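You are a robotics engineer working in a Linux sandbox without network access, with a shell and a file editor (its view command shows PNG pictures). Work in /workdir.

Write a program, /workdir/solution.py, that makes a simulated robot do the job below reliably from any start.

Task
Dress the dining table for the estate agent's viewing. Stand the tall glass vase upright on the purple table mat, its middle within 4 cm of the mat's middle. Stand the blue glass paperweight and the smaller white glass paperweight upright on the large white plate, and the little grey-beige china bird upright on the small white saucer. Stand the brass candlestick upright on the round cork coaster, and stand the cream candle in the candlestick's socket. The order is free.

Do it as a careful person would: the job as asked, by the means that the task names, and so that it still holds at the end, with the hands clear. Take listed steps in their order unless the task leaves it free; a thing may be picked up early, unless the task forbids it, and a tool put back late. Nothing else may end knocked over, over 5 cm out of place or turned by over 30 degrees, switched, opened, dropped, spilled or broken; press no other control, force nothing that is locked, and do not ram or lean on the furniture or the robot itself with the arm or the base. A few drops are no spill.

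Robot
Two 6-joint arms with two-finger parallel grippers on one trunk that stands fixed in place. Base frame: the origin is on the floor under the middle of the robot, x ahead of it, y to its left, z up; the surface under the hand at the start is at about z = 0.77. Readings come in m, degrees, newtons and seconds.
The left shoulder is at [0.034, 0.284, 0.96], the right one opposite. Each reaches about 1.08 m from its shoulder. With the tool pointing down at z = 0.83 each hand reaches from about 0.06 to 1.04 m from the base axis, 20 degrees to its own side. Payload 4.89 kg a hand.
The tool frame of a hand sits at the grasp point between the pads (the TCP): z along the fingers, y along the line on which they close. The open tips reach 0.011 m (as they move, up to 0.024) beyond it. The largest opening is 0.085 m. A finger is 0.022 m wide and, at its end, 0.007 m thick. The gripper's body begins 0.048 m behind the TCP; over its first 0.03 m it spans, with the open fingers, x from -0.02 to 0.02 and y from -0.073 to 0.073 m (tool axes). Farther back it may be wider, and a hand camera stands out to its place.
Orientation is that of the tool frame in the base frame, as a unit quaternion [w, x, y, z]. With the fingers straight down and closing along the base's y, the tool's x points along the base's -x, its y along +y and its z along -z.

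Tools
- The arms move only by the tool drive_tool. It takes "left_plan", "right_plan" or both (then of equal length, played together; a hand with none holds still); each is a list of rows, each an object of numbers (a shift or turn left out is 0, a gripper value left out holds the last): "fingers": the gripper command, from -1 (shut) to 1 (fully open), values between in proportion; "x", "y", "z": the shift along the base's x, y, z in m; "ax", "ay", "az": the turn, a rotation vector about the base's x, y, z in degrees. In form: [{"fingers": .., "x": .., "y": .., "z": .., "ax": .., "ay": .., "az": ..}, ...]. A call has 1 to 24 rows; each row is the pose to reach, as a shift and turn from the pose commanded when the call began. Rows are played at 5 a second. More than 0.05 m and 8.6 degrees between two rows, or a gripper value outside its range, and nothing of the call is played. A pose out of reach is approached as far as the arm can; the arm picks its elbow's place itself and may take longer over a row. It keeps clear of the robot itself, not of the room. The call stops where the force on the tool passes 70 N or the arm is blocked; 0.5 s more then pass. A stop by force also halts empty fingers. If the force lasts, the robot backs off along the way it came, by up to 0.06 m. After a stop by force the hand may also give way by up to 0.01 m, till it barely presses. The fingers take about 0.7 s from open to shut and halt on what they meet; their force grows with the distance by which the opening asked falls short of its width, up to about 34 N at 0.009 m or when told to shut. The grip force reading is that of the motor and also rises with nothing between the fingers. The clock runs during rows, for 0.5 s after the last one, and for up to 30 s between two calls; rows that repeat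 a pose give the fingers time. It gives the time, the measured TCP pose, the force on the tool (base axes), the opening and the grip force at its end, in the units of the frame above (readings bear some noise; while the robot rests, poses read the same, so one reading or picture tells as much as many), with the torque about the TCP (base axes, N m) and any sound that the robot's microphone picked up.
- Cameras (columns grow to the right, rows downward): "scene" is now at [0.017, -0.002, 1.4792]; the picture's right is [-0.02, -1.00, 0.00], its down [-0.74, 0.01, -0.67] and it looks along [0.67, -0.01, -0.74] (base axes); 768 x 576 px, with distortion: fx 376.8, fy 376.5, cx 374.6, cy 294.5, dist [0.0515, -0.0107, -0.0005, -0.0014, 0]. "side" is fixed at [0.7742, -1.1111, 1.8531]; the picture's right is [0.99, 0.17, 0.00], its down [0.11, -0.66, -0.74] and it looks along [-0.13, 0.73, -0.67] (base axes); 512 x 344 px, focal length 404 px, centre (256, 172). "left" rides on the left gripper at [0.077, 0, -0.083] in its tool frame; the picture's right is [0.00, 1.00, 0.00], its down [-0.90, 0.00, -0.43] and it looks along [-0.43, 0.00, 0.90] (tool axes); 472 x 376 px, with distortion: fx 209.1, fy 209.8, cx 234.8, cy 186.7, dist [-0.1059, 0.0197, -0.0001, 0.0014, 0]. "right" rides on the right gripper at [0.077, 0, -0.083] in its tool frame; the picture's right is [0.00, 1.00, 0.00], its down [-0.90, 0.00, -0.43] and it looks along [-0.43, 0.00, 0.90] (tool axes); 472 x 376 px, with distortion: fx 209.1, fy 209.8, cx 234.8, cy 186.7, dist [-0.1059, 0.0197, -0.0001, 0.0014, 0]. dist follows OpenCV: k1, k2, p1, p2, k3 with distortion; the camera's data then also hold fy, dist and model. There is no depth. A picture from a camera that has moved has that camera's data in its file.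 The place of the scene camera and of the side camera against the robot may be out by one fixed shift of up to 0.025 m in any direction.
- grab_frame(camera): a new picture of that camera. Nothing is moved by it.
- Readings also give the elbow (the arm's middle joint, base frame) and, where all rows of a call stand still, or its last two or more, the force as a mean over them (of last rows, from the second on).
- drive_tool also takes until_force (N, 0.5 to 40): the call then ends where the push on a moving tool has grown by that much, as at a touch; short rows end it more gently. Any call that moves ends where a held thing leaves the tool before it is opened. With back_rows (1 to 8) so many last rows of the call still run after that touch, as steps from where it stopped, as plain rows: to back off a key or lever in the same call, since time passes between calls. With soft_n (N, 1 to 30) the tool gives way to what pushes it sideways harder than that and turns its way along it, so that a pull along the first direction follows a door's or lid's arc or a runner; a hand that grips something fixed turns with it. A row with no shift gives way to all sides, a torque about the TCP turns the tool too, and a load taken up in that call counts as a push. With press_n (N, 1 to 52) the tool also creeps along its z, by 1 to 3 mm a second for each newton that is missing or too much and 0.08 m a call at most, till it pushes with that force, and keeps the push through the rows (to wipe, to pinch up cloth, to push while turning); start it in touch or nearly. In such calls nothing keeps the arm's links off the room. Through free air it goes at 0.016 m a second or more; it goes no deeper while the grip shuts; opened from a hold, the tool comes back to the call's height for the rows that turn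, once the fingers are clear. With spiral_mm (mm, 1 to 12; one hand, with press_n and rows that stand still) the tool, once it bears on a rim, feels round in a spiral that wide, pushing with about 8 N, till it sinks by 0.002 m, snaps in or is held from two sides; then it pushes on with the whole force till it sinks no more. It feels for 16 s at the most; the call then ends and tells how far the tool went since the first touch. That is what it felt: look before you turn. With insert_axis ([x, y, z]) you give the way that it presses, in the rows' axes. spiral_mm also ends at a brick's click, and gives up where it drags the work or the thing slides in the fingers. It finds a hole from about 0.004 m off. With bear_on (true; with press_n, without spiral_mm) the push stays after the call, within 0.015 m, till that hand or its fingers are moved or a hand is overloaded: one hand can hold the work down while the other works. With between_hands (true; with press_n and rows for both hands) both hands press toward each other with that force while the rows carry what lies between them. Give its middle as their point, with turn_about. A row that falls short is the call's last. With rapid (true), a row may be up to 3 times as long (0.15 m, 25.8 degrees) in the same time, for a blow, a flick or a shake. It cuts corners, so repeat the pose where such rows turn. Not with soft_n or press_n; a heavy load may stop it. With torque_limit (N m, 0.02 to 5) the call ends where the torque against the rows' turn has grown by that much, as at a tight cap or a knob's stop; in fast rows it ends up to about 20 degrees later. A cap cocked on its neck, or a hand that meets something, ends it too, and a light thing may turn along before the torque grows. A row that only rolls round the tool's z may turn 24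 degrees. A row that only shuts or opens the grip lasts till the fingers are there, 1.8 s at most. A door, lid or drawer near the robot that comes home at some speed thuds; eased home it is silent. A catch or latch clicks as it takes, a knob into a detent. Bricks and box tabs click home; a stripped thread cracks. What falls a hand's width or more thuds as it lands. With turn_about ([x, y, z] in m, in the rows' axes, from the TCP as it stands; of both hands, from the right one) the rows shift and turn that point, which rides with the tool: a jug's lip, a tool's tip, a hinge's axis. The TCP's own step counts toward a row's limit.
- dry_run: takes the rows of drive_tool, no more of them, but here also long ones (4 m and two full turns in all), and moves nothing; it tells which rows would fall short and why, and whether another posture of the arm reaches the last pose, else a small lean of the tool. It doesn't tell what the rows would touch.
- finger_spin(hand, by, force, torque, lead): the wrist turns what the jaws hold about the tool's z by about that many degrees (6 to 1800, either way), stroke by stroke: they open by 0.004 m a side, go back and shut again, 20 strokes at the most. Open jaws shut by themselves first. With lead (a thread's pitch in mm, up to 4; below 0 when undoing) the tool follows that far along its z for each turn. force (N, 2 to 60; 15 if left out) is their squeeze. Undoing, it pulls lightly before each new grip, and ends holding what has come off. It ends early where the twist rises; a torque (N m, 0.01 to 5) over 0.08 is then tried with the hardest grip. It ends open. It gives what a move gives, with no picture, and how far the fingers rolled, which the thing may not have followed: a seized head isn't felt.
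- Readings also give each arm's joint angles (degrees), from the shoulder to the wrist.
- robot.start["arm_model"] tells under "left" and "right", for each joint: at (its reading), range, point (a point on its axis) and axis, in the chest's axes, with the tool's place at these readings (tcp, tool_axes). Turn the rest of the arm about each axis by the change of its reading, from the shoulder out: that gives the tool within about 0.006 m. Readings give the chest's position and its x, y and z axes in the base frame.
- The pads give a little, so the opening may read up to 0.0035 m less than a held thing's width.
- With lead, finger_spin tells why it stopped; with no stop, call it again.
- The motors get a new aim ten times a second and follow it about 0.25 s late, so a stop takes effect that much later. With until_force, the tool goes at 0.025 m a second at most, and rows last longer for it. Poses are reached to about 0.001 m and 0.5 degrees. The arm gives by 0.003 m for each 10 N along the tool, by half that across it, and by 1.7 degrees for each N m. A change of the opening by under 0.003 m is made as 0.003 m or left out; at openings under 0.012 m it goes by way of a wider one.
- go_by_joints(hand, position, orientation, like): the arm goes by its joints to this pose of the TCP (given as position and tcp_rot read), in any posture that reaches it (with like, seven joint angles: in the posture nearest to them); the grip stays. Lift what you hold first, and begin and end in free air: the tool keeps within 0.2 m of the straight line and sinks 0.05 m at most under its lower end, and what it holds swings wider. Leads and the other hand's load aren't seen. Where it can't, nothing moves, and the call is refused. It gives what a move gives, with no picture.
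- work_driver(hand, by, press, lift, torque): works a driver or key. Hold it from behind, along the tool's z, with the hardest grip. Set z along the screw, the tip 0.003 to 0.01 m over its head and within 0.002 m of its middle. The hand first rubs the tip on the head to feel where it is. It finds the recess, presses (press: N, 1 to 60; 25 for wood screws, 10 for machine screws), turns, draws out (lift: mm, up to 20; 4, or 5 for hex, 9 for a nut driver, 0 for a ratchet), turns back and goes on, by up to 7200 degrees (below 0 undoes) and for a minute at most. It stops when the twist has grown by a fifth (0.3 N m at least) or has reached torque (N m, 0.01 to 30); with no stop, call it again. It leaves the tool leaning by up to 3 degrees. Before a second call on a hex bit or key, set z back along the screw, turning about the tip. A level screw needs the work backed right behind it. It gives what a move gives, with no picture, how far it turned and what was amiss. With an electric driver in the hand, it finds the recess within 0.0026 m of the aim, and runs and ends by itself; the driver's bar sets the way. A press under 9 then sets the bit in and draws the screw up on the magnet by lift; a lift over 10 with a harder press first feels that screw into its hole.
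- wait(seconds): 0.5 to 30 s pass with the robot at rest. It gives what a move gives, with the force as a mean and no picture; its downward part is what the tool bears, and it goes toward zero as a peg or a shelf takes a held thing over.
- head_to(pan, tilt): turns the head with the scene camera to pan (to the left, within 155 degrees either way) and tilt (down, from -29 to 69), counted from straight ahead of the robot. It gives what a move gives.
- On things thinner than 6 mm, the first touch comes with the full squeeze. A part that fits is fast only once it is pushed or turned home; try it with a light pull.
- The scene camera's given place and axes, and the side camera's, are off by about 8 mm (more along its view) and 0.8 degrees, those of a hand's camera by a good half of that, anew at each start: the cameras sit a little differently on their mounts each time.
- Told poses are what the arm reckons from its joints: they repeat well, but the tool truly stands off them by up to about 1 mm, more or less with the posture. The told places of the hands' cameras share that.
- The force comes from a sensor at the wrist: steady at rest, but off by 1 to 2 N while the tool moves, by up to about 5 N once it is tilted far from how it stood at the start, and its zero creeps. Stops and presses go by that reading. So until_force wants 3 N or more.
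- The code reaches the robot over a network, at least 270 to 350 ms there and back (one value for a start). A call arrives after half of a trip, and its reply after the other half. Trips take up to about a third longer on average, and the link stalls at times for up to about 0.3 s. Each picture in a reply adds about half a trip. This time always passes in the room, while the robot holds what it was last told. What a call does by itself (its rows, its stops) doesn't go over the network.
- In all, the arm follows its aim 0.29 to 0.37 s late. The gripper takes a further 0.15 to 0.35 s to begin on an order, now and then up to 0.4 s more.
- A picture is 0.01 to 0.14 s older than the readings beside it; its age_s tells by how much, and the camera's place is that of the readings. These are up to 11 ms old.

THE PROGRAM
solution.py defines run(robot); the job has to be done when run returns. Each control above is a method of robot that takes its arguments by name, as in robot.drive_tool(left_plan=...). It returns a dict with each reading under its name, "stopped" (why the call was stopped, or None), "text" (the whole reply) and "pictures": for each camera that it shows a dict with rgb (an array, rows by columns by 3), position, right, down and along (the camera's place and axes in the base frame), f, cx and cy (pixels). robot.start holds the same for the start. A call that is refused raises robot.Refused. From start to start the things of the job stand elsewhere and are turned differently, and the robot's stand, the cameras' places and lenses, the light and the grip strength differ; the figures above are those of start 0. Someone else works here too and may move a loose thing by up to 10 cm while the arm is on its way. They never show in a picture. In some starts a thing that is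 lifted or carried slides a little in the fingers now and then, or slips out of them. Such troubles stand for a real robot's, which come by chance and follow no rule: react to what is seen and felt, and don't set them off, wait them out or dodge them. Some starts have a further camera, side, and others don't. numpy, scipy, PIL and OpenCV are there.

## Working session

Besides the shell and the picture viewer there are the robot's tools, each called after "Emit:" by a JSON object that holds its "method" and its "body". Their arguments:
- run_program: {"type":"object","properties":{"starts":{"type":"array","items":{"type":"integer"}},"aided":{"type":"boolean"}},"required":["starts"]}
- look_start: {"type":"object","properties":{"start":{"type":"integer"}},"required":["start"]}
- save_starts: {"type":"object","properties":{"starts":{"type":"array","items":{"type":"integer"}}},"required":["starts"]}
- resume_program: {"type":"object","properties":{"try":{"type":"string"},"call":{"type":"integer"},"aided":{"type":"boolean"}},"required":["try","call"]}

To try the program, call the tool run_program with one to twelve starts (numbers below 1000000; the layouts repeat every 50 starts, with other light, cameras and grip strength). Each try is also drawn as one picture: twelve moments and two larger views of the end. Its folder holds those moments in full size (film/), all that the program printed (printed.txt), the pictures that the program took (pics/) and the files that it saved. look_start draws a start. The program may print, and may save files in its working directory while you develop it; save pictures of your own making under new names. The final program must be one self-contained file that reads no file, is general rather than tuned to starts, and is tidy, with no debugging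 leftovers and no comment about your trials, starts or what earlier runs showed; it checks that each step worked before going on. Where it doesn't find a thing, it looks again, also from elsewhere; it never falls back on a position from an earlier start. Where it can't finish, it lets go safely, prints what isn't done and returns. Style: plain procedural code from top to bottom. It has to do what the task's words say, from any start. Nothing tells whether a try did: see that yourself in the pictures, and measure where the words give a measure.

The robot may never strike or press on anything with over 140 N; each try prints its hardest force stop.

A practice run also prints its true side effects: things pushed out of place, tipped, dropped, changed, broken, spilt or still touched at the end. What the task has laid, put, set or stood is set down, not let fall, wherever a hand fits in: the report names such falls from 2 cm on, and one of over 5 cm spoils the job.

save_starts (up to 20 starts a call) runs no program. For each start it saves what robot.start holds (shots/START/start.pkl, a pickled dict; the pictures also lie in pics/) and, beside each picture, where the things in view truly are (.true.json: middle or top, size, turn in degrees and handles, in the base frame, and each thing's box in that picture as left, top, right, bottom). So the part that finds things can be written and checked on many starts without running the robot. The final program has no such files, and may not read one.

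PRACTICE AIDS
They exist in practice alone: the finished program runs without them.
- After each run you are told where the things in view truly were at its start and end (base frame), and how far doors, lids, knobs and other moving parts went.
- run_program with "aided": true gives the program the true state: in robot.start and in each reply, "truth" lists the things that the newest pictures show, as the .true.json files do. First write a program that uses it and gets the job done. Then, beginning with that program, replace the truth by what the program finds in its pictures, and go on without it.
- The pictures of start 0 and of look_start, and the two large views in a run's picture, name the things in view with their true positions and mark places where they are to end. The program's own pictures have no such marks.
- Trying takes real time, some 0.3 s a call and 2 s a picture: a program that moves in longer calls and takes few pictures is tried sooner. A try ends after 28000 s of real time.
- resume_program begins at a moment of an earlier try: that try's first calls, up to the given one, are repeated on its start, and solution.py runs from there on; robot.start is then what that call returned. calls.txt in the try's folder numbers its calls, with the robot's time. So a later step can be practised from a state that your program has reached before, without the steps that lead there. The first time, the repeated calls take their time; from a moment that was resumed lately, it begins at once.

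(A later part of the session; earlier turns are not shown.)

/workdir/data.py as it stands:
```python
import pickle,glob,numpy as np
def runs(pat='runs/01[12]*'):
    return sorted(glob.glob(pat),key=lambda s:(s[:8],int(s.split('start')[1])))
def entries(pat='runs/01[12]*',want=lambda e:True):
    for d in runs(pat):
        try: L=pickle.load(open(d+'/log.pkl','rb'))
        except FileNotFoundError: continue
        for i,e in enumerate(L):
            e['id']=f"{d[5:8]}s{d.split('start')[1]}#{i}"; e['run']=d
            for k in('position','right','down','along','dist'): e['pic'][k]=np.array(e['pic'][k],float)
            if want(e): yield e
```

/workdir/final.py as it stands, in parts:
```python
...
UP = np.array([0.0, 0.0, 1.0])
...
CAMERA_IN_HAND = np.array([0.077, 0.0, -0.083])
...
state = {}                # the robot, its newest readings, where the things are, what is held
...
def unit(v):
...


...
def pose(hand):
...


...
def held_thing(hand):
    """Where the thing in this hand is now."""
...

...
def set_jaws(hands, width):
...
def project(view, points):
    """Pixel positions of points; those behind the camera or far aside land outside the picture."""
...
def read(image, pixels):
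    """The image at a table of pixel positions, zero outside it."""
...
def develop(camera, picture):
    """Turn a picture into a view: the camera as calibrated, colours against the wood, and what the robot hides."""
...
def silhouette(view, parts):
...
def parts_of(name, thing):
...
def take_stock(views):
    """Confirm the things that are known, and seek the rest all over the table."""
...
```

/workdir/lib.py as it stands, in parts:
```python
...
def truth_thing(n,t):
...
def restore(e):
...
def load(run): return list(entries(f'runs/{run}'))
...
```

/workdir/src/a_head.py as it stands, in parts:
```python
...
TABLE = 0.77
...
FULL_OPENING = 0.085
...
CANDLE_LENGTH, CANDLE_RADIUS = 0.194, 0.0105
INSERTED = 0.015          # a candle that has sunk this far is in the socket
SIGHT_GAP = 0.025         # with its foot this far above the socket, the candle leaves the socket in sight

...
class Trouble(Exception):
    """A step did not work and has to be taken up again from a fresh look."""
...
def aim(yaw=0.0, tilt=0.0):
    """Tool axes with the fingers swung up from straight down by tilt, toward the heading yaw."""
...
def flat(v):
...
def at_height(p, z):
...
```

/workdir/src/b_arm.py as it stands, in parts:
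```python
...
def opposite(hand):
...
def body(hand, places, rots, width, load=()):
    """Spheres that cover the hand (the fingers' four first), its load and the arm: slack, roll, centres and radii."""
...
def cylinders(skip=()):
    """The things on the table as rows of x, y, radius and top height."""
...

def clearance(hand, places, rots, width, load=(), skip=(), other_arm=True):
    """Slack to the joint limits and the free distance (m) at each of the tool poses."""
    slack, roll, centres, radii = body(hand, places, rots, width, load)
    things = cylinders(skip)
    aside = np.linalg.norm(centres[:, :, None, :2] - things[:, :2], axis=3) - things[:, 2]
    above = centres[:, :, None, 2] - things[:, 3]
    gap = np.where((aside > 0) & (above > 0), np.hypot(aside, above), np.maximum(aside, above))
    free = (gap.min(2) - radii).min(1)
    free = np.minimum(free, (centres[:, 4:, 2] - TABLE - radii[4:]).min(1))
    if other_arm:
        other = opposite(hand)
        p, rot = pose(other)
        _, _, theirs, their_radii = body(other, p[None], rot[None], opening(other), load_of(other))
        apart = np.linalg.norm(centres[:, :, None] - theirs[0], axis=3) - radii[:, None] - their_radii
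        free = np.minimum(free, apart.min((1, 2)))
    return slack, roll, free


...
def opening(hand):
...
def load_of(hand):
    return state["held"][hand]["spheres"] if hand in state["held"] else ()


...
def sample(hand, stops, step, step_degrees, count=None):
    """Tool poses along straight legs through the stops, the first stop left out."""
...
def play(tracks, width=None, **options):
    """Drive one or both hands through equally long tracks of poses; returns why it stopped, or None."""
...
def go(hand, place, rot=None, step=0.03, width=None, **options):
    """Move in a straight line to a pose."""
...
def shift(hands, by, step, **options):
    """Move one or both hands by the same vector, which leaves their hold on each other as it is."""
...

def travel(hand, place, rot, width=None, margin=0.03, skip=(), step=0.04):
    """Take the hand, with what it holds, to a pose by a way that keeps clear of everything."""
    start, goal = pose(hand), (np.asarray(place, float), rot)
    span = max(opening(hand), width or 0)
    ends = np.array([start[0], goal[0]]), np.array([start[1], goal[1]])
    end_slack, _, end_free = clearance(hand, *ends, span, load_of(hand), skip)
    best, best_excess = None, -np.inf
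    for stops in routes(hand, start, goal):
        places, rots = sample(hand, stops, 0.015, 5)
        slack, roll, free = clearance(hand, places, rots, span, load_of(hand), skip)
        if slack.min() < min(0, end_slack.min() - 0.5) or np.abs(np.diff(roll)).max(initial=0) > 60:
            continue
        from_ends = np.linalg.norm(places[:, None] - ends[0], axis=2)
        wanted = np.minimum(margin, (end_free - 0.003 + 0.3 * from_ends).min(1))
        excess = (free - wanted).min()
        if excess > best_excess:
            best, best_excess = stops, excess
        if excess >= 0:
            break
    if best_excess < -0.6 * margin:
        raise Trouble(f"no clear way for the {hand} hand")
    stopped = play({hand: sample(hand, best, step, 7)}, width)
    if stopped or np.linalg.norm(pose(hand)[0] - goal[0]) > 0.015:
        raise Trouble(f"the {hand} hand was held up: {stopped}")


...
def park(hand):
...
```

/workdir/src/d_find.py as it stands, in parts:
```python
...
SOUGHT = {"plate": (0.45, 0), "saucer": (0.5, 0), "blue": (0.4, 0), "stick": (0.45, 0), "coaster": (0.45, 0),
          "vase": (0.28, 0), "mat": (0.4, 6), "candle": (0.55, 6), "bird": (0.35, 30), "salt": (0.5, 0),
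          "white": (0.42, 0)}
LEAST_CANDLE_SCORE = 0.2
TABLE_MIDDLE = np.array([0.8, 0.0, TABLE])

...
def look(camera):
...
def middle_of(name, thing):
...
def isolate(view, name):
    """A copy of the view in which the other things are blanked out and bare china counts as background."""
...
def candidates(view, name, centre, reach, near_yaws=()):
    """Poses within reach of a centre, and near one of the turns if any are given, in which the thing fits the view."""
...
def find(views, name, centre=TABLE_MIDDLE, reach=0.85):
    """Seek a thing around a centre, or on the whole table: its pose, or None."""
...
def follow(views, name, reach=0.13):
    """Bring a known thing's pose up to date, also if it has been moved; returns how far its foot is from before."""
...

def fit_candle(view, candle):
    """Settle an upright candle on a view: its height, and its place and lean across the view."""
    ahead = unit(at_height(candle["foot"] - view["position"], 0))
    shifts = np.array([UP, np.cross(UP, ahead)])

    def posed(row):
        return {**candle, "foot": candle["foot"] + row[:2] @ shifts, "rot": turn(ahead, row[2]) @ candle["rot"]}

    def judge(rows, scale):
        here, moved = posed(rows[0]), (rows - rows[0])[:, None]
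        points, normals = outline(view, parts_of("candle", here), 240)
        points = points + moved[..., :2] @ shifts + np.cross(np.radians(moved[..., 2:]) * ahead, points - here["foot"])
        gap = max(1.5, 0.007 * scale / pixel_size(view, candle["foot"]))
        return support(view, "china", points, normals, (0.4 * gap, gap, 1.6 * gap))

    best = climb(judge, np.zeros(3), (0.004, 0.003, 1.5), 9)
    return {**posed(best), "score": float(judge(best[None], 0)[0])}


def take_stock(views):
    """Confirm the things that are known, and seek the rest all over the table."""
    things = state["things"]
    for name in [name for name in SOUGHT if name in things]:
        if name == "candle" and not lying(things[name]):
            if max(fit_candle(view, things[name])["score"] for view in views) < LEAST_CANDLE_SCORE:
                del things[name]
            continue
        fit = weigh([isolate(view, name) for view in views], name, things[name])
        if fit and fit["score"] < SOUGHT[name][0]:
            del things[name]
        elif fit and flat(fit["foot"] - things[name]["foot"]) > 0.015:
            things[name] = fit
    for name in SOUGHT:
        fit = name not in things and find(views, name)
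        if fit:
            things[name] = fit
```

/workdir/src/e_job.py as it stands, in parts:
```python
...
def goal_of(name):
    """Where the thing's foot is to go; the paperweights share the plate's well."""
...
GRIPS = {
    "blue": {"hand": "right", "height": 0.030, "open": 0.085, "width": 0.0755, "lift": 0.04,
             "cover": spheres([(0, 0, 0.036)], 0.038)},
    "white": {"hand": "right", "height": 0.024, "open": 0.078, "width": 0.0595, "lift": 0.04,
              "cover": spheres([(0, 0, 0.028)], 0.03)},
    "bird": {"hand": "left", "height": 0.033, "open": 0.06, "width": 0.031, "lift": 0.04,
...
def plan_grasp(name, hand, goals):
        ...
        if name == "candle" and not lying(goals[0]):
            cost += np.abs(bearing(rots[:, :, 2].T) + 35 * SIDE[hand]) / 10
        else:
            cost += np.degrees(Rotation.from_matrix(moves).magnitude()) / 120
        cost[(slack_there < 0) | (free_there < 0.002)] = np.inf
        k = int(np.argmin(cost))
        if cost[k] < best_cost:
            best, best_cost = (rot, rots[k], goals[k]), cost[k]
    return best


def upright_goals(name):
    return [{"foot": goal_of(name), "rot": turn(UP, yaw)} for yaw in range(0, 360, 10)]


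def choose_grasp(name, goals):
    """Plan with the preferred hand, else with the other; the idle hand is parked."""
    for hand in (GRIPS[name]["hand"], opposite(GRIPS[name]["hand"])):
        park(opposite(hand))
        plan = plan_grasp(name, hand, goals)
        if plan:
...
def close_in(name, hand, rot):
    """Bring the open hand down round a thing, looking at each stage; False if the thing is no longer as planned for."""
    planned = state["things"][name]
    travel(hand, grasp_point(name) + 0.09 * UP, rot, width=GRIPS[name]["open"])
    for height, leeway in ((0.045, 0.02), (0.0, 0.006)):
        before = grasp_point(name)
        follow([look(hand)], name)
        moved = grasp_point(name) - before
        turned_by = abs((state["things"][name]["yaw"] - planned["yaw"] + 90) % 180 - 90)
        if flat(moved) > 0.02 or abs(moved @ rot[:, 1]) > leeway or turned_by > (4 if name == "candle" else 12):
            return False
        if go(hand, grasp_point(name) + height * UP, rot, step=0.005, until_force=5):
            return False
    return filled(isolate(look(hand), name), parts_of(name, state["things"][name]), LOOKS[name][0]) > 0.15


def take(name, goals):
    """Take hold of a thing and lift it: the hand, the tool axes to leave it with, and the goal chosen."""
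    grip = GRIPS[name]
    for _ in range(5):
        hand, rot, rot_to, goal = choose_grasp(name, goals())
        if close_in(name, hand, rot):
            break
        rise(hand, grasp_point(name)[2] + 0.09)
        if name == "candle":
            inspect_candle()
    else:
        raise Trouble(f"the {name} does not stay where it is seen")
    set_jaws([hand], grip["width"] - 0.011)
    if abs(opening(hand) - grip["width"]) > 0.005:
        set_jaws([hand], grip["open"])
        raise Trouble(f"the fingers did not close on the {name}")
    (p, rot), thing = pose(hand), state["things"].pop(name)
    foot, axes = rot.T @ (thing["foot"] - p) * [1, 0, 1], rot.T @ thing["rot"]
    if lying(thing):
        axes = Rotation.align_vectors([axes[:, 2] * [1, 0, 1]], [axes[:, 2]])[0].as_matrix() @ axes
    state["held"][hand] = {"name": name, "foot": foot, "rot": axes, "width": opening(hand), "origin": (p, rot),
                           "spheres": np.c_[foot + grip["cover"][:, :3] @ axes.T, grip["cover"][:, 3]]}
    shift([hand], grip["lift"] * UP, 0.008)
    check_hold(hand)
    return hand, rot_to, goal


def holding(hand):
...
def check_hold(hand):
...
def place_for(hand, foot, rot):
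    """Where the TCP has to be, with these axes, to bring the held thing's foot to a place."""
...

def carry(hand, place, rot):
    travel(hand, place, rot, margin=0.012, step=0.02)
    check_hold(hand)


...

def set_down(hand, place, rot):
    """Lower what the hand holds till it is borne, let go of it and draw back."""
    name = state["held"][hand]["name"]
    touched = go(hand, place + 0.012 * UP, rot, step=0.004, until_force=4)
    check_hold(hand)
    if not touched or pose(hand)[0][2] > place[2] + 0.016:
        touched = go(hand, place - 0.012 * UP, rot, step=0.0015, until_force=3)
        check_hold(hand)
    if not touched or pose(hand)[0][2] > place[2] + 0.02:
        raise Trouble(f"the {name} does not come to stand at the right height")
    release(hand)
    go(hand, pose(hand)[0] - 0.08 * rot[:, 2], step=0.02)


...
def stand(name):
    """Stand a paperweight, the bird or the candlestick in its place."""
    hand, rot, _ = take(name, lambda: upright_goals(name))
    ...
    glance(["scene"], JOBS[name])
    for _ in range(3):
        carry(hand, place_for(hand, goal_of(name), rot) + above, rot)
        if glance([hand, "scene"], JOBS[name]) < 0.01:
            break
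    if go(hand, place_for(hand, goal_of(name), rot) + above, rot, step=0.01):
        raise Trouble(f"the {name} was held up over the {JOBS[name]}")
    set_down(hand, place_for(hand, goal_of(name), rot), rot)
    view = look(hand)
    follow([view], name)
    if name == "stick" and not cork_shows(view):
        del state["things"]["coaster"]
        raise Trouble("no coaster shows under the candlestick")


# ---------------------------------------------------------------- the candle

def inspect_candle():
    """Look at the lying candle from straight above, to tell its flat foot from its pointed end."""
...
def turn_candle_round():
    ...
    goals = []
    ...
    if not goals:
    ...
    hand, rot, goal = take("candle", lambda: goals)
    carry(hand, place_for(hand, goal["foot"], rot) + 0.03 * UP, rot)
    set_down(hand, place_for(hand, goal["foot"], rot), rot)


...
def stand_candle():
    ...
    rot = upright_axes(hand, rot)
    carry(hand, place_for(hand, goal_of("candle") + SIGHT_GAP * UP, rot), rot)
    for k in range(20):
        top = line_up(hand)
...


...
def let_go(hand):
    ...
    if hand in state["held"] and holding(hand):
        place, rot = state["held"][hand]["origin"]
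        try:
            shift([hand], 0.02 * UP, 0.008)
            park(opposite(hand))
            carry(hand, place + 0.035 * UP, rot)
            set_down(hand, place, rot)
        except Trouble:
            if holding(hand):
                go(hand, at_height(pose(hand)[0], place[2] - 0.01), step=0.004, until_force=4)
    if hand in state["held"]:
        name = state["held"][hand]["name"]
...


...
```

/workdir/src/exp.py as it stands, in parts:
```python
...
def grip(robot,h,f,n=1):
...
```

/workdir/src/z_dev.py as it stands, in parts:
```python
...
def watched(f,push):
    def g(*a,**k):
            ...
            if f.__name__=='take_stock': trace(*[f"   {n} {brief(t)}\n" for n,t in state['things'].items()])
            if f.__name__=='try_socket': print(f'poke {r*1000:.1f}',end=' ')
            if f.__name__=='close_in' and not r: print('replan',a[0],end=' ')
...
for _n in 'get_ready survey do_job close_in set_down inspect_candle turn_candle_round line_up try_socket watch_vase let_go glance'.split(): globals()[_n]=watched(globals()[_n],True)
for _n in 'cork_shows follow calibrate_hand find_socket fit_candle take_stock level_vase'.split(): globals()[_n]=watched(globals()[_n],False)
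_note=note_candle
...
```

View /workdir/viz/a.png

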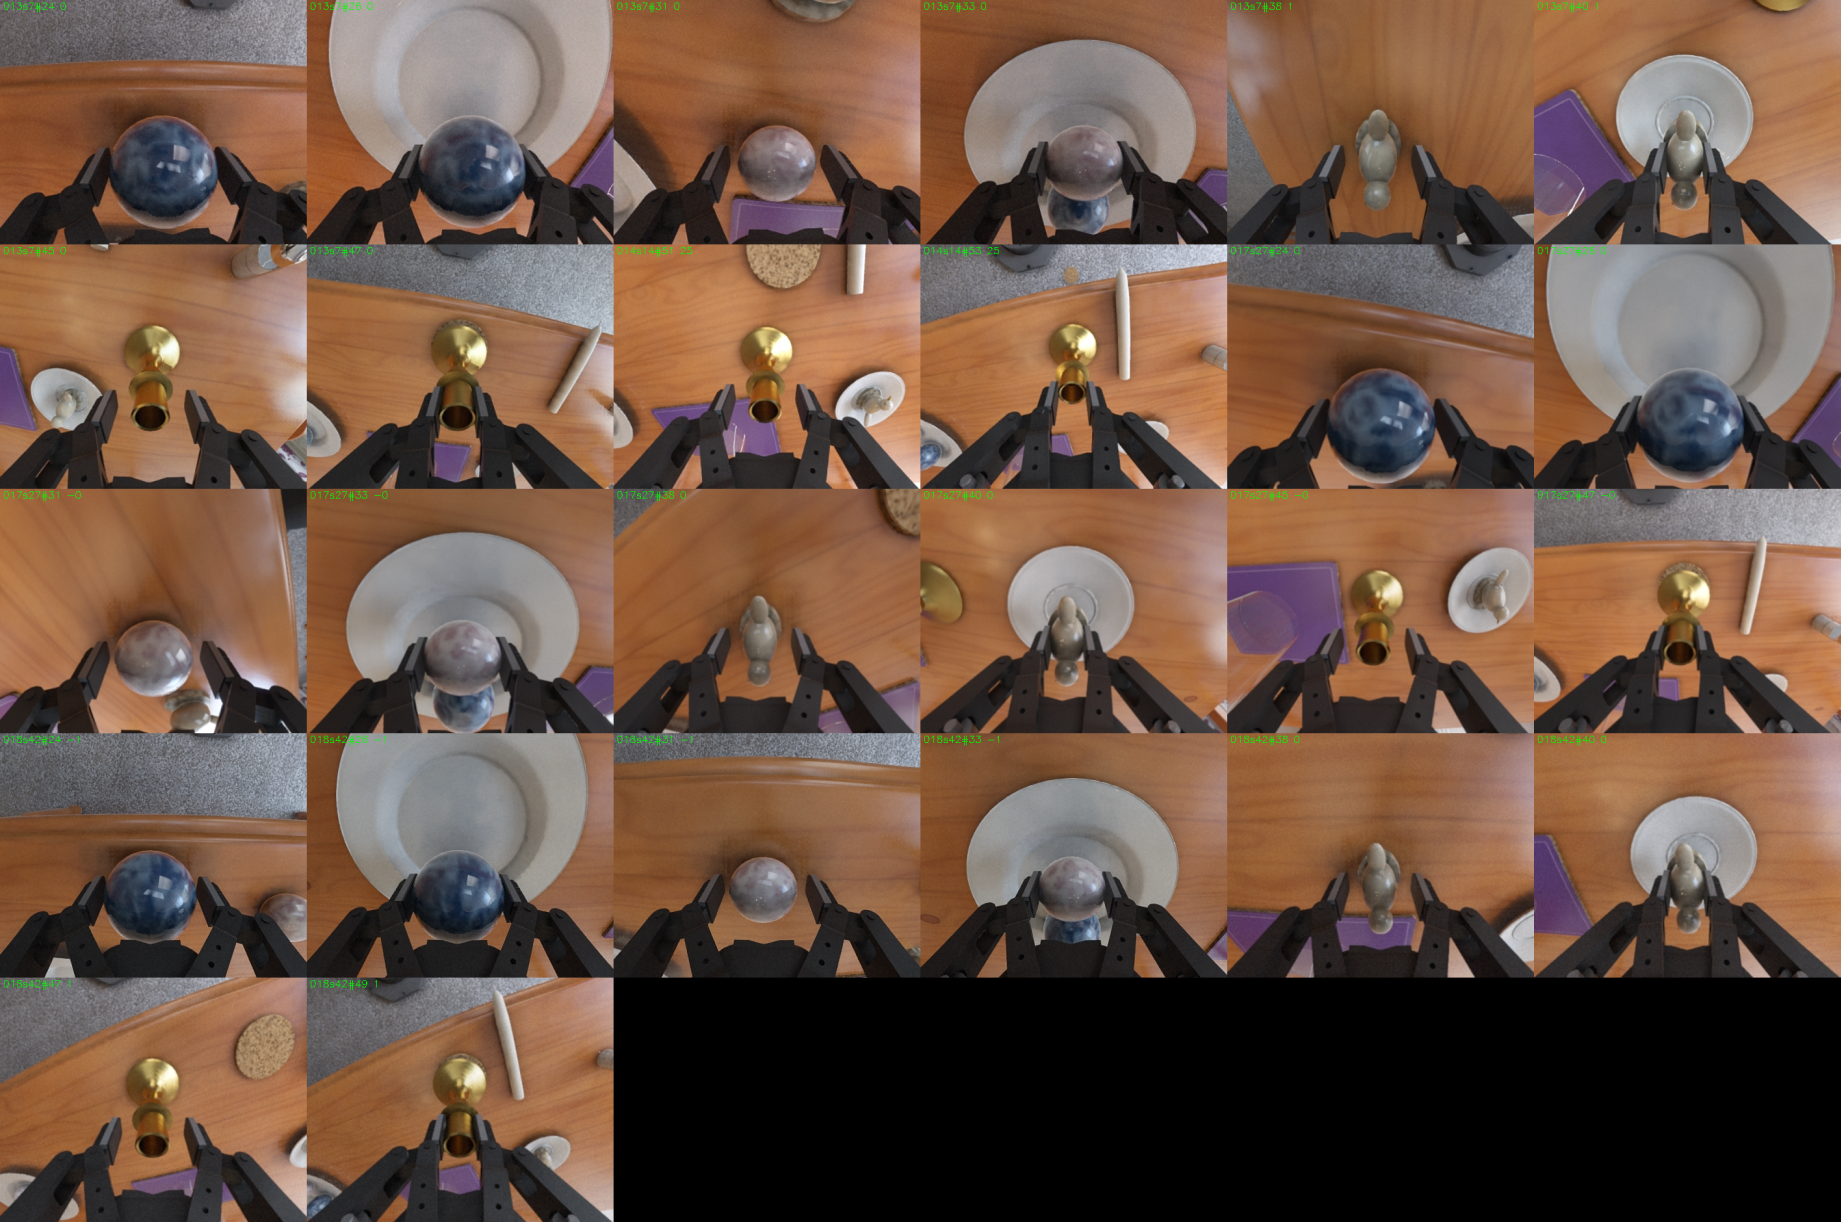

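```bash
cd /workdir && cat > t34.py <<'E'
from lib import *
R=[r for r in runs('runs/0[12]*') if r[5:8] in('013','014','015','016','017','018','019','021')]
D=[]
for r in R:
    ref=pre=None
    for e in load(r[5:]):
        if 'close_in' in e['tag']: pre,ref=ref,e
        elif e['tag'].endswith('glance') and e['cam'] in e['state']['held'] and e['state']['held'][e['cam']]['name']!='candle': D.append((pre,ref,e))
pickle.dump(D,open('hold.pkl','wb'))
E
python3 t34.py; cat > t35.py <<'E'
from lib import *
import collections,sys
D=pickle.load(open('hold.pkl','rb'))
def pattern_of(view,hand,name,thing,width,near):
    p,rot=pose(hand)
    toward=unit(CAMERA_IN_HAND); span=np.arange(-0.03,0.0301,0.001)
    u,v=np.meshgrid(span,span)
    points=(near*width*toward+u[...,None]*np.cross(toward,[0,1,0])+v[...,None]*[0,1,0]).reshape(-1,3)
    pixels=project(view,p+points@rot.T)[None]
    inside=read(cv2.erode(silhouette(view,parts_of(name,thing)),np.ones((3,3))).astype(np.float32),pixels)[0]>.99
    return points[inside],read(view['bright'],pixels)[0][inside]
def match(view,hand,points,values):
    p,rot=pose(hand)
    moves=np.array(list(product(np.arange(-0.003,0.05,0.001),(-.002,-.001,0,.001,.002))))
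    sh=-moves[:,:1]*UP+moves[:,1:]*rot[:,1]
    now=read(view['bright'],project(view,p+points@rot.T+sh[:,None]))
    c=unit(now-now.mean(1,keepdims=True))@unit(values-values.mean())
    k=np.argmax(c); return moves[k,0],c[k],c[moves[:,0]<.009].max()
if __name__=='__main__':
  near=float(sys.argv[1]); S=collections.defaultdict(list)
  for pre,a,b in D:
    h=b['cam']; restore(b); held=state['held'][h]; n=held['name']
    s=held_thing(h)['foot'][2]-b['truth'][n]['foot_top_z'][0]
    va=restore(a); pts,val=pattern_of(va,h,n,state['things'][n],held['width'],near); za=pose(h)[0][2]
    vb=restore(b); r1=match(vb,h,pts,val)
    vp=restore(pre); r2=match(vp,h,pts,val); s2=pose(h)[0][2]-za
    S[n].append((s,*r1,s2,*r2))
  np.set_printoptions(precision=3,suppress=True,linewidth=200)
  for n,v in S.items():
    v=np.array(v); q=lambda x:np.percentile(x,[0,5,50,95,100])
    print(n,'carried: err',q(v[:,1]-v[:,0]),'ncc',q(v[:,2]),'\n    45mm: err',q(v[:,5]-v[:,4]),'ncc',q(v[:,6]),'ncc at <9',q(v[:,7]))
    print('   big',v[v[:,0]>.01,:4])
E
python3 t35.py 0.25 > o0.txt & python3 t35.py 0.4 > o1.txt; wait; cat o0.txt o1.txt
```

```text
blue carried: err [-0.002 -0.001 -0.     0.001  0.001] ncc [0.824 0.894 0.925 0.944 0.953] 
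    45mm: err [-0.001  0.     0.004  0.006  0.006] ncc [0.494 0.518 0.62  0.775 0.793] ncc at <9 [-0.215 -0.2    0.039  0.381  0.462]
   big []
white carried: err [-0.002 -0.001  0.     0.004  0.043] ncc [0.409 0.556 0.885 0.924 0.935] 
    45mm: err [-0.007 -0.006 -0.002  0.001  0.001] ncc [0.628 0.651 0.769 0.889 0.921] ncc at <9 [-0.024  0.229  0.501  0.694  0.761]
   big []
bird carried: err [-0.01  -0.006  0.001  0.007  0.049] ncc [0.462 0.48  0.717 0.837 0.86 ] 
    45mm: err [-0.01  -0.008 -0.004  0.004  0.005] ncc [0.7   0.718 0.804 0.912 0.92 ] ncc at <9 [-0.057  0.073  0.298  0.528  0.554]
   big []
stick carried: err [-0.002 -0.001 -0.     0.001  0.001] ncc [0.768 0.795 0.843 0.887 0.903] 
    45mm: err [-0.004 -0.003 -0.     0.003  0.004] ncc [0.743 0.774 0.823 0.864 0.89 ] ncc at <9 [-0.33  -0.284 -0.118  0.066  0.107]
   big [[ 0.025  0.024  0.886 -0.112]]
blue carried: err [-0.003 -0.001 -0.     0.001  0.001] ncc [0.809 0.878 0.923 0.945 0.949] 
    45mm: err [-0.008 -0.006 -0.001  0.004  0.005] ncc [0.507 0.532 0.639 0.759 0.792] ncc at <9 [-0.185 -0.169  0.057  0.362  0.436]
   big []
white carried: err [-0.002 -0.001  0.     0.004  0.038] ncc [0.408 0.552 0.885 0.924 0.931] 
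    45mm: err [-0.011 -0.01  -0.006 -0.003 -0.003] ncc [0.629 0.65  0.769 0.888 0.921] ncc at <9 [0.002 0.238 0.508 0.698 0.764]
   big []
bird carried: err [-0.01  -0.006  0.001  0.007  0.046] ncc [0.457 0.482 0.723 0.833 0.855] 
    45mm: err [-0.012 -0.009 -0.006  0.001  0.003] ncc [0.696 0.712 0.799 0.912 0.918] ncc at <9 [-0.045  0.045  0.281  0.535  0.558]
   big []
stick carried: err [-0.002 -0.001 -0.     0.001  0.001] ncc [0.774 0.797 0.842 0.89  0.904] 
    45mm: err [-0.005 -0.005 -0.002  0.001  0.002] ncc [0.737 0.773 0.821 0.86  0.887] ncc at <9 [-0.331 -0.273 -0.111  0.083  0.123]
   big [[ 0.025  0.023  0.882 -0.073]]
```

```bash
cd /workdir && cp -r src src_v1 && grep -n "travel(\|carry(\|skip" src/*.py | grep -v z_ | cut -c1-170; python3 - <<'E'
def sub(f,a,b):
    s=open(f).read(); assert s.count(a)==1,(f,a,s.count(a)); open(f,'w').write(s.replace(a,b))
# clearance split
sub('src/b_arm.py','''def clearance(hand, places, rots, width, load=(), skip=(), other_arm=True):
    """Slack to the joint limits and the free distance (m) at each of the tool poses."""
    slack, roll, centres, radii = body(hand, places, rots, width, load)
    things = cylinders(skip)
    aside = np.linalg.norm(centres[:, :, None, :2] - things[:, :2], axis=3) - things[:, 2]
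    above = centres[:, :, None, 2] - things[:, 3]
    gap = np.where((aside > 0) & (above > 0), np.hypot(aside, above), np.maximum(aside, above))
    free = (gap.min(2) - radii).min(1)
    free = np.minimum(free, (centres[:, 4:, 2] - TABLE - radii[4:]).min(1))
    if other_arm:
        other = opposite(hand)
        p, rot = pose(other)
        _, _, theirs, their_radii = body(other, p[None], rot[None], opening(other), load_of(other))
        apart = np.linalg.norm(centres[:, :, None] - theirs[0], axis=3) - radii[:, None] - their_radii
        free = np.minimum(free, apart.min((1, 2)))
    return slack, roll, free
''','''def gap_to_things(centres, radii, skip=()):
    """The least distance between each row of spheres and the things on the table."""
    things = cylinders(skip)
    aside = np.linalg.norm(centres[:, :, None, :2] - things[:, :2], axis=3) - things[:, 2]
    above = centres[:, :, None, 2] - things[:, 3]
    gap = np.where((aside > 0) & (above > 0), np.hypot(aside, above), np.maximum(aside, above))
    return (gap.min(2) - radii).min(1)


def clearance(hand, places, rots, width, load=(), skip=()):
    """Slack to the joint limits, the roll joint and the free distance (m) at each of the tool poses."""
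    slack, roll, centres, radii = body(hand, places, rots, width, load)
    other = opposite(hand)
    p, rot = pose(other)
    _, _, theirs, their_radii = body(other, p[None], rot[None], opening(other), load_of(other))
    to_arm = np.linalg.norm(centres[:, :, None] - theirs[0], axis=3) - radii[:, None] - their_radii
    to_table = centres[:, 4:, 2] - TABLE - radii[4:]
    return slack, roll, np.min([gap_to_things(centres, radii, skip), to_table.min(1), to_arm.min((1, 2))], 0)
''')
sub('src/b_arm.py','''def travel(hand, place, rot, width=None, margin=0.03, skip=(), step=0.04):
    """Take the hand, with what it holds, to a pose by a way that keeps clear of everything."""
    start, goal = pose(hand), (np.asarray(place, float), rot)
    span = max(opening(hand), width or 0)
    ends = np.array([start[0], goal[0]]), np.array([start[1], goal[1]])
    end_slack, _, end_free = clearance(hand, *ends, span, load_of(hand), skip)
''','''def clear_way(hand, goal, width, margin):
    """The stops of a way to a pose on which the hand, with what it holds, keeps clear of everything."""
    start = pose(hand)
    ends = np.array([start[0], goal[0]]), np.array([start[1], goal[1]])
    end_slack, _, end_free = clearance(hand, *ends, width, load_of(hand))
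''')
sub('src/b_arm.py','clearance(hand, places, rots, span, load_of(hand), skip)','clearance(hand, places, rots, width, load_of(hand))')
sub('src/b_arm.py','''    stopped = play({hand: sample(hand, best, step, 7)}, width)
    if stopped or np.linalg.norm(pose(hand)[0] - goal[0]) > 0.015:
        raise Trouble(f"the {hand} hand was held up: {stopped}")
''','''    return best


def check_arrival(hand, place, stopped):
    if stopped or np.linalg.norm(pose(hand)[0] - place) > 0.015:
        raise Trouble(f"the {hand} hand was held up: {stopped}")


def travel(hand, place, rot, width=None, margin=0.03):
    stops = clear_way(hand, (place, rot), max(opening(hand), width or 0), margin)
    check_arrival(hand, place, play({hand: sample(hand, stops, 0.04, 7)}, width))
''')
sub('src/a_head.py','''SIGHT_GAP = 0.025 ''','''LONGEST_SLIDE = 0.033     # a thing that slides down farther than this is out of the fingers
SIGHT_GAP = 0.025 ''')
# vision
sub('src/d_find.py','''LEAST_CANDLE_SCORE = 0.2
''','''LOOK_ALIKES = ("bird", "salt", "white")
LEAST_CANDLE_SCORE = 0.2
''')
sub('src/d_find.py','''    for name in SOUGHT:
        fit = name not in things and find(views, name)
        if fit:
            things[name] = fit
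''','''    for rivals in [(name,) for name in SOUGHT if name not in LOOK_ALIKES] + [LOOK_ALIKES]:
        while fits := {name: fit for name in rivals if name not in things and (fit := find(views, name))}:
            surest = max(fits, key=lambda name: fits[name]["score"])
            things[surest] = fits[surest]
''')
sub('src/d_find.py','''def fit_candle(view, candle):''','''def pointedness(view, end, outward):
    """From -1 at the lying candle's flat foot to 1 at its wick, by the length over which it narrows; 0 if unseen."""
    along, aside = np.arange(-0.05, 0.02, 0.001), np.arange(-0.015, 0.0151, 0.001)
    across = unit(np.cross(outward, end - view["position"]))
    pixels = project(view, end + along[:, None, None] * outward + aside[:, None] * across)
    width = read(view["share"]["china"], pixels).sum(1)
    width /= np.median(width[:15]) + 1e-6
    last = int(np.argmax(width < 0.15))
    if last < 35 or read(view["seen"], pixels[last - 12:last + 2]).min() < 0.5:
        return 0.0
    return float(np.clip(((width[last - 20:last] < 0.8).sum() - 6.5) / 3.5, -1, 1))


def fit_candle(view, candle):''')
sub('src/e_job.py','''    for _ in range(3):
        candle = state["things"]["candle"]
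        middle, rot = middle_of("candle", candle), aim((candle["yaw"] + 90) % 180 - 90, -15)
        hand = "left" if middle[1] > -0.1 else "right"
        park(opposite(hand))
        travel(hand, middle + 0.26 * UP - rot @ CAMERA_IN_HAND, rot, width=FULL_OPENING)
        view = look(hand)
        follow([view], "candle")
        candle = state["things"]["candle"]
        if flat(middle_of("candle", candle) - middle) < 0.03:
            break
    both_ways = (candle["yaw"], candle["yaw"] + 180)
    fits = candidates(isolate(view, "candle"), "candle", middle_of("candle", candle), 0.02, both_ways)
    if not fits:
        raise Trouble("the candle's ends cannot be told apart")
    state["things"]["candle"] = fits[0]
''','''    for aside in (0, 0, 0.05, -0.05):
        candle = state["things"]["candle"]
        aimed_at, rot = middle_of("candle", candle), aim((candle["yaw"] + 90) % 180 - 90, -15)
        hand = "left" if aimed_at[1] > -0.1 else "right"
        park(opposite(hand))
        travel(hand, aimed_at + 0.26 * UP + aside * rot[:, 1] - rot @ CAMERA_IN_HAND, rot, width=FULL_OPENING)
        view = look(hand)
        follow([view], "candle")
        view, candle = isolate(view, "candle"), state["things"]["candle"]
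        middle, axis = middle_of("candle", candle), candle["rot"][:, 2]
        vote = sum(way * pointedness(view, middle + way * axis * CANDLE_LENGTH / 2, way * axis) for way in (1, -1))
        fits = candidates(view, "candle", middle, 0.02, (candle["yaw"] + (0 if vote > 0 else 180),))
        if fits and abs(vote) > 0.4 and flat(middle - aimed_at) < 0.03:
            state["things"]["candle"] = fits[0]
            return
    raise Trouble("the candle's ends cannot be told apart")
''')
sub('src/e_job.py','''        turned_by = abs((state["things"][name]["yaw"] - planned["yaw"] + 90) % 180 - 90)
        if flat(moved) > 0.02 or abs(moved @ rot[:, 1]) > leeway or turned_by > (4 if name == "candle" else 12):
''','''        turned_by = abs((state["things"][name]["yaw"] - planned["yaw"] + 180) % 360 - 180)
        askew = turned_by > 4 if name == "candle" else 12 < turned_by < 168
        if askew or flat(moved) > 0.02 or abs(moved @ rot[:, 1]) > leeway:
''')
# carrying
sub('src/e_job.py','''    state["held"][hand] = {"name": name, "foot": foot, "rot": axes, "width": opening(hand), "origin": (p, rot),
                           "spheres": np.c_[foot + grip["cover"][:, :3] @ axes.T, grip["cover"][:, 3]]}
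    shift''','''    state["held"][hand] = {"name": name, "foot": foot, "rot": axes, "width": opening(hand), "cover": grip["cover"],
                           "origin": (p + rot @ foot, rot)}
    if name != "candle":
        note_pattern(look(hand), hand)
    shift''')
sub('src/b_arm.py','''    return state["held"][hand]["spheres"] if hand in state["held"] else ()
''','''    """Spheres that cover what the hand holds, in the tool's axes."""
    held = state["held"].get(hand)
    return np.c_[held["foot"] + held["cover"][:, :3] @ held["rot"].T, held["cover"][:, 3]] if held else ()
''')
sub('src/e_job.py','''def carry(hand, place, rot):
    travel(hand, place, rot, margin=0.012, step=0.02)
    check_hold(hand)
''','''def note_pattern(view, hand):
    """Remember what the held thing looks like between the fingers: points in the tool's axes, and their brightness."""
    (p, rot), held = pose(hand), state["held"][hand]
    front = held["foot"] + GRIPS[held["name"]]["height"] * held["rot"][:, 2] + held["width"] / 4 * unit(CAMERA_IN_HAND)
    span = np.arange(-0.03, 0.0301, 0.001)
    points = front + np.array(list(product(span, span))) @ [np.cross(unit(CAMERA_IN_HAND), [0, 1, 0]), [0, 1, 0]]
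    pixels = project(view, p + points @ rot.T)[None]
    inside = read(cv2.erode(silhouette(view, parts_of(held["name"], held_thing(hand))), np.ones((3, 3))), pixels)[0] > 0
    held["pattern"] = points[inside], read(view["bright"], pixels)[0][inside]


def make_up_for_slide(hand):
    """Look whether the held thing has slid down in the fingers, and raise the hand by as much; returns how much."""
    held = state["held"][hand]
    if "pattern" not in held:
        return 0.0
    view, (p, rot), (points, before) = look(hand), pose(hand), held["pattern"]
    slides = np.arange(0, LONGEST_SLIDE + 0.001, 0.001)
    now = read(view["bright"], project(view, p + points @ rot.T - slides[:, None, None] * UP))
    likeness = unit(now - now.mean(1, keepdims=True)) @ unit(before - before.mean())
    if likeness.max() < likeness[slides < 0.008].max() + 0.05:
        return 0.0
    slide = slides[np.argmax(likeness)]
    held["foot"] = held["foot"] - slide * rot[2]
    note_pattern(view, hand)
    shift([hand], slide * UP, 0.008)
    check_hold(hand)
    return slide


def carry(hand, foot, rot):
    """Bring the held thing's foot to a place, in short stretches where it would strike something if it slid down."""
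    stops = clear_way(hand, (place_for(hand, foot, rot), rot), opening(hand), 0.012)
    (places, rots), load = sample(hand, stops, 0.015, 7), load_of(hand)
    lowest = places[:, None] + np.einsum("nij,mj->nmi", rots, load[:, :3]) - LONGEST_SLIDE * UP
    close = (gap_to_things(lowest, load[:, 3]) < 0.003) & ("pattern" in state["held"][hand])
    for rows in np.split(np.arange(len(places)), [k for k in range(2, len(places), 2) if close[k:k + 2].any()]):
        places += make_up_for_slide(hand) * UP
        stopped = play({hand: (places[rows], rots[rows])})
        check_hold(hand)
        check_arrival(hand, places[rows[-1]], stopped)
''')
sub('src/e_job.py','''def set_down(hand, place, rot):
    """Lower what the hand holds till it is borne, let go of it and draw back."""
    name = state["held"][hand]["name"]
''','''def set_down(hand, foot, rot):
    """Lower what the hand holds till it is borne, let go of it and draw back."""
    make_up_for_slide(hand)
    name, place = state["held"][hand]["name"], place_for(hand, foot, rot)
''')
sub('src/e_job.py','''place - 0.012 * UP, rot, step=0.0015''','''place - 0.023 * UP, rot, step=0.0015''')
sub('src/e_job.py','''        carry(hand, place_for(hand, goal_of(name), rot) + above, rot)
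''','''        carry(hand, goal_of(name) + above, rot)
''')
sub('src/e_job.py','''    set_down(hand, place_for(hand, goal_of(name), rot), rot)
''','''    set_down(hand, goal_of(name), rot)
''')
sub('src/e_job.py','''    carry(hand, place_for(hand, goal["foot"], rot) + 0.03 * UP, rot)
    set_down(hand, place_for(hand, goal["foot"], rot), rot)
''','''    carry(hand, goal["foot"] + 0.03 * UP, rot)
    set_down(hand, goal["foot"], rot)
''')
sub('src/e_job.py','''    carry(hand, place_for(hand, goal_of("candle") + SIGHT_GAP * UP, rot), rot)
''','''    carry(hand, goal_of("candle") + SIGHT_GAP * UP, rot)
''')
sub('src/e_job.py','''        place, rot = state["held"][hand]["origin"]
        try:
            shift([hand], 0.02 * UP, 0.008)
            park(opposite(hand))
            carry(hand, place + 0.035 * UP, rot)
            set_down(hand, place, rot)
        except Trouble:
            if holding(hand):
                go(hand, at_height(pose(hand)[0], place[2] - 0.01), step=0.004, until_force=4)
''','''        foot, rot = state["held"][hand]["origin"]
        try:
            shift([hand], 0.02 * UP, 0.008)
            park(opposite(hand))
            carry(hand, foot + 0.04 * UP, rot)
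            set_down(hand, foot, rot)
        except Trouble:
            if holding(hand):
                go(hand, at_height(pose(hand)[0], place_for(hand, foot, rot)[2] - 0.03), step=0.004, until_force=4)
''')
sub('src/z_dev.py',"'cork_shows follow","'pointedness make_up_for_slide cork_shows follow")
sub('src/z_dev.py',"            if f.__name__=='try_socket'","            if f.__name__=='make_up_for_slide' and r: print(f'SLIDE {r*1000:.0f}',STACK[0])\n            if f.__name__=='try_socket'")
E
./build.sh; cat src/z_scramble.py; grep -n "spheres\"\|other_arm" src/*.py
```

```text
src/b_arm.py:70:def cylinders(skip=()):
src/b_arm.py:79:        elif name in BULK and name not in skip and lying(thing):
src/b_arm.py:83:        elif name in BULK and name not in skip:
src/b_arm.py:88:def clearance(hand, places, rots, width, load=(), skip=(), other_arm=True):
src/b_arm.py:91:    things = cylinders(skip)
src/b_arm.py:237:def travel(hand, place, rot, width=None, margin=0.03, skip=(), step=0.04):
src/b_arm.py:242:    end_slack, _, end_free = clearance(hand, *ends, span, load_of(hand), skip)
src/b_arm.py:246:        slack, roll, free = clearance(hand, places, rots, span, load_of(hand), skip)
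src/b_arm.py:269:        travel(hand, *park_pose(hand), margin=0.04)
src/e_job.py:36:                travel(hand, *goal, width=FULL_OPENING)
src/e_job.py:131:                                      grip["open"], skip=(name,))
src/e_job.py:135:        there = np.array([clearance(hand, spots, rots, grip["open"], skip=(name,))
src/e_job.py:169:    travel(hand, grasp_point(name) + 0.09 * UP, rot, width=GRIPS[name]["open"])
src/e_job.py:223:def carry(hand, place, rot):
src/e_job.py:224:    travel(hand, place, rot, margin=0.012, step=0.02)
src/e_job.py:261:        carry(hand, place_for(hand, goal_of(name), rot) + above, rot)
src/e_job.py:283:        travel(hand, middle + 0.26 * UP - rot @ CAMERA_IN_HAND, rot, width=FULL_OPENING)
src/e_job.py:298:    obstacles = np.r_[cylinders(skip=("candle",)),
src/e_job.py:311:    carry(hand, place_for(hand, goal["foot"], rot) + 0.03 * UP, rot)
src/e_job.py:376:    carry(hand, place_for(hand, goal_of("candle") + SIGHT_GAP * UP, rot), rot)
src/e_job.py:410:    obstacles = cylinders(skip=("vase",))
src/e_job.py:497:            carry(hand, place + 0.035 * UP, rot)
src/t_job.py:22:        sl,ro,fr=clearance(hand,ps,np.repeat(rot[None],5,0),g['open'],skip=(name,))
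src/t_job.py:27:            a,r2,c=clearance(hand,qq,rots,g['open'],skip=(name,target)); s2=np.minimum(s2,a); f2=np.minimum(f2,c)
src/t_job.py:48:        travel(hand,p-0.09*rot[:,2],rot,width=g['open'])
src/t_job.py:65:    travel(hand,q+0.04*UP,rot_to,margin=0.015,step=0.025)
src/t_job.py:69:        print('MOVED',target); q=goal+g['height']*UP; travel(hand,q+0.04*UP,rot_to,margin=0.015,step=0.025)
src/t_job.py:117:            sl,ro,fr=clearance(hand,ps,np.repeat(rot[None],4,0),0.04,skip=('candle',))
src/t_job.py:120:        travel(hand,p+0.08*UP,rot,width=0.04)
src/t_job.py:139:    travel(hand,top+0.02*UP-rot@foot,rot,margin=0.015,step=0.025)
1472 ../final.py

_job=do_job; _done=[]
def do_job(name):
    if name=='candle' and not _done:
        _done.append(1)
        rng=np.random.default_rng(int(abs(state['things']['blue']['foot'][0])*1e6))
        inspect_candle()
        obstacles=np.r_[cylinders(skip=('candle',)),[(*state['things'][n]['foot'][:2],r+0.0,SEAT) for n,r in SUPPORTS.items() if n in state['things']]]
        for _ in range(300):
            yaw=rng.uniform(0,360); mid=np.array([state['edge']+rng.uniform(.05,.3),rng.uniform(-.15,.6),TABLE+CANDLE_RADIUS])
            line=mid[:2]+np.linspace(-.1,.1,11)[:,None]*heading(yaw)[:2]
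            room=(np.linalg.norm(line[:,None]-obstacles[:,:2],axis=2)-obstacles[:,2]).min()
            g=[{'foot':mid-.097*heading(yaw),'rot':turn(UP,yaw)@turn([0,1,0],90)}]
            if room>.02 and plan_grasp('candle','left',g): break
        print('scramble',round(yaw),mid.round(2),round(room,3))
        hand,rot,goal=take('candle',lambda:g)
        carry(hand,place_for(hand,goal['foot'],rot)+.03*UP,rot)
        set_down(hand,place_for(hand,goal['foot'],rot),rot)
        del state['things']['candle']
        raise Trouble('scrambled')
    _job(name)
```

```bash
cd /workdir && cat > t36.py <<'E'
from lib import *
import json
from PIL import Image
D=pickle.load(open('insp.pkl','rb'))
def vote(v):
    follow([v],'candle'); iv=isolate(v,'candle'); c=state['things']['candle']; mid,ax=middle_of('candle',c),c['rot'][:,2]
    ps=[w*pointedness(iv,mid+w*ax*.097,w*ax) for w in(1,-1)]
    f=candidates(iv,'candle',mid,0.02,(c['yaw']+(0 if sum(ps)>0 else 180),))[0]
    return ps,f
o=[]
for e in D:
    ps,f=vote(restore(e)); t=truth_thing('candle',e['truth']['candle'])
    o.append((round(abs(sum(ps)),2),round(f['rot'][:,2]@t['rot'][:,2],3),round(1000*flat(f['foot']-t['foot']))))
print(sorted(o))
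e=[e for e in D if e['id'].startswith('021s105')][0]
for k in(139,143):
    restore(e); pic=json.load(open(f'runs/020_start105/pics/{k}_left.json')); pic={a:np.array(b) if isinstance(b,list) else b for a,b in pic.items()}
    pic['rgb']=np.array(Image.open(f'runs/020_start105/pics/{k}_left.png').convert('RGB'))
    ps,f=vote(develop('left',pic)); print(k,ps,f['yaw'],f['foot'])
L=load('021_start102'); es=[e for e in L if e['tag']=='survey'][:3]
views=[restore(e) for e in es]; t=time.time(); take_stock(views); print(time.time()-t)
for n,t in state['things'].items(): print(n,t['foot'].round(3),round(t['yaw']),round(t['score'],2))
E
python3 t36.py; cat > src/z_slide.py <<'E'

_take=take; _np=note_pattern; _sl={}
def note_pattern(view,hand):
    _np(view,hand); h=state['held'][hand]; n=h['name']
    if n not in _sl:
        s={'blue':.021,'white':.015,'bird':.013,'stick':.024}[n]*(0.75+0.35*((view['bright'].sum()*1e3)%1)); _sl[n]=s; _sl['now']=s
        set_jaws([hand],GRIPS[n]['open']); shift([hand],s*UP,.005); set_jaws([hand],GRIPS[n]['width']-.011)
        print(f'provoked {n} {s*1000:.0f} w{opening(hand)} vs {h["width"]};',end=' ')
def take(name,goals):
    r=_take(name,goals); s=_sl.pop('now',0)
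    if s: shift([r[0]],-s*UP,.008)
    return r
E
cat final.py src/z_slide.py src/z_dev.py > solution.py
```

```text
[(0.43, np.float64(1.0), 2), (0.71, np.float64(1.0), 1), (0.71, np.float64(1.0), 2), (0.71, np.float64(1.0), 2), (1.0, np.float64(1.0), 0), (1.0, np.float64(1.0), 0), (1.0, np.float64(1.0), 0), (1.0, np.float64(1.0), 0), (1.0, np.float64(1.0), 1), (1.0, np.float64(1.0), 1), (1.0, np.float64(1.0), 1), (1.0, np.float64(1.0), 1), (1.0, np.float64(1.0), 1), (1.0, np.float64(1.0), 1), (1.0, np.float64(1.0), 1), (1.0, np.float64(1.0), 1), (1.0, np.float64(1.0), 1), (1.0, np.float64(1.0), 1), (1.0, np.float64(1.0), 1), (1.0, np.float64(1.0), 1), (1.0, np.float64(1.0), 1), (1.0, np.float64(1.0), 1), (1.0, np.float64(1.0), 1), (1.0, np.float64(1.0), 1), (1.0, np.float64(1.0), 1), (1.0, np.float64(1.0), 1), (1.0, np.float64(1.0), 1), (1.0, np.float64(1.0), 1), (1.0, np.float64(1.0), 1), (1.0, np.float64(1.0), 1), (1.0, np.float64(1.0), 1), (1.0, np.float64(1.0), 2), (1.0, np.float64(1.0), 2), (1.0, np.float64(1.0), 2), (1.0, np.float64(1.0), 2), (1.0, np.float64(1.0), 2), (1.0, np.float64(1.0), 2), (1.0, np.float64(1.0), 2), (1.0, np.float64(1.0), 2), (1.0, np.float64(1.0), 2), (1.0, np.float64(1.0), 2), (1.0, np.float64(1.0), 2), (1.0, np.float64(1.0), 2), (1.0, np.float64(1.0), 2), (1.0, np.float64(1.0), 2), (1.0, np.float64(1.0), 2), (1.0, np.float64(1.0), 2), (1.0, np.float64(1.0), 2), (1.0, np.float64(1.0), 2), (1.0, np.float64(1.0), 2), (1.0, np.float64(1.0), 2), (1.0, np.float64(1.0), 2), (1.0, np.float64(1.0), 2), (1.0, np.float64(1.0), 3), (1.0, np.float64(1.0), 3), (1.0, np.float64(1.0), 3), (1.0, np.float64(1.0), 15), (1.43, np.float64(1.0), 3), (1.71, np.float64(1.0), 1), (2.0, np.float64(1.0), 1), (2.0, np.float64(1.0), 1), (2.0, np.float64(1.0), 1), (2.0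, np.float64(1.0), 1), (2.0, np.float64(1.0), 1), (2.0, np.float64(1.0), 2), (2.0, np.float64(1.0), 2), (2.0, np.float64(1.0), 2), (2.0, np.float64(1.0), 2), (2.0, np.float64(1.0), 2), (2.0, np.float64(1.0), 2), (2.0, np.float64(1.0), 2), (2.0, np.float64(1.0), 2), (2.0, np.float64(1.0), 2), (2.0, np.float64(1.0), 2), (2.0, np.float64(1.0), 2), (2.0, np.float64(1.0), 2), (2.0, np.float64(1.0), 2), (2.0, np.float64(1.0), 3), (2.0, np.float64(1.0), 3), (2.0, np.float64(1.0), 3), (2.0, np.float64(1.0), 3), (2.0, np.float64(1.0), 5)]
139 [0.0, 1.0] 179.61292799999998 [0.66946445 0.35959271 0.7805    ]
143 [0.0, 1.0] 179.80888319999997 [0.66897879 0.359741   0.7805    ]
22.015581846237183
plate [ 0.887 -0.415  0.77 ] 0 0.88
saucer [0.917 0.271 0.77 ] 0 0.95
blue [ 0.623 -0.391  0.77 ] 0 0.83
stick [0.676 0.339 0.77 ] 0 0.83
coaster [0.67 0.12 0.77] 0 0.93
vase [ 0.757 -0.073  0.77 ] 0 0.47
mat [ 0.984 -0.04   0.77 ] -1 0.9
candle [0.717 0.264 0.78 ] 180 0.9
white [ 0.595 -0.172  0.77 ] 0 0.88
salt [0.698 0.453 0.77 ] 0 0.87
bird [ 0.746 -0.203  0.77 ] 170 0.62
```

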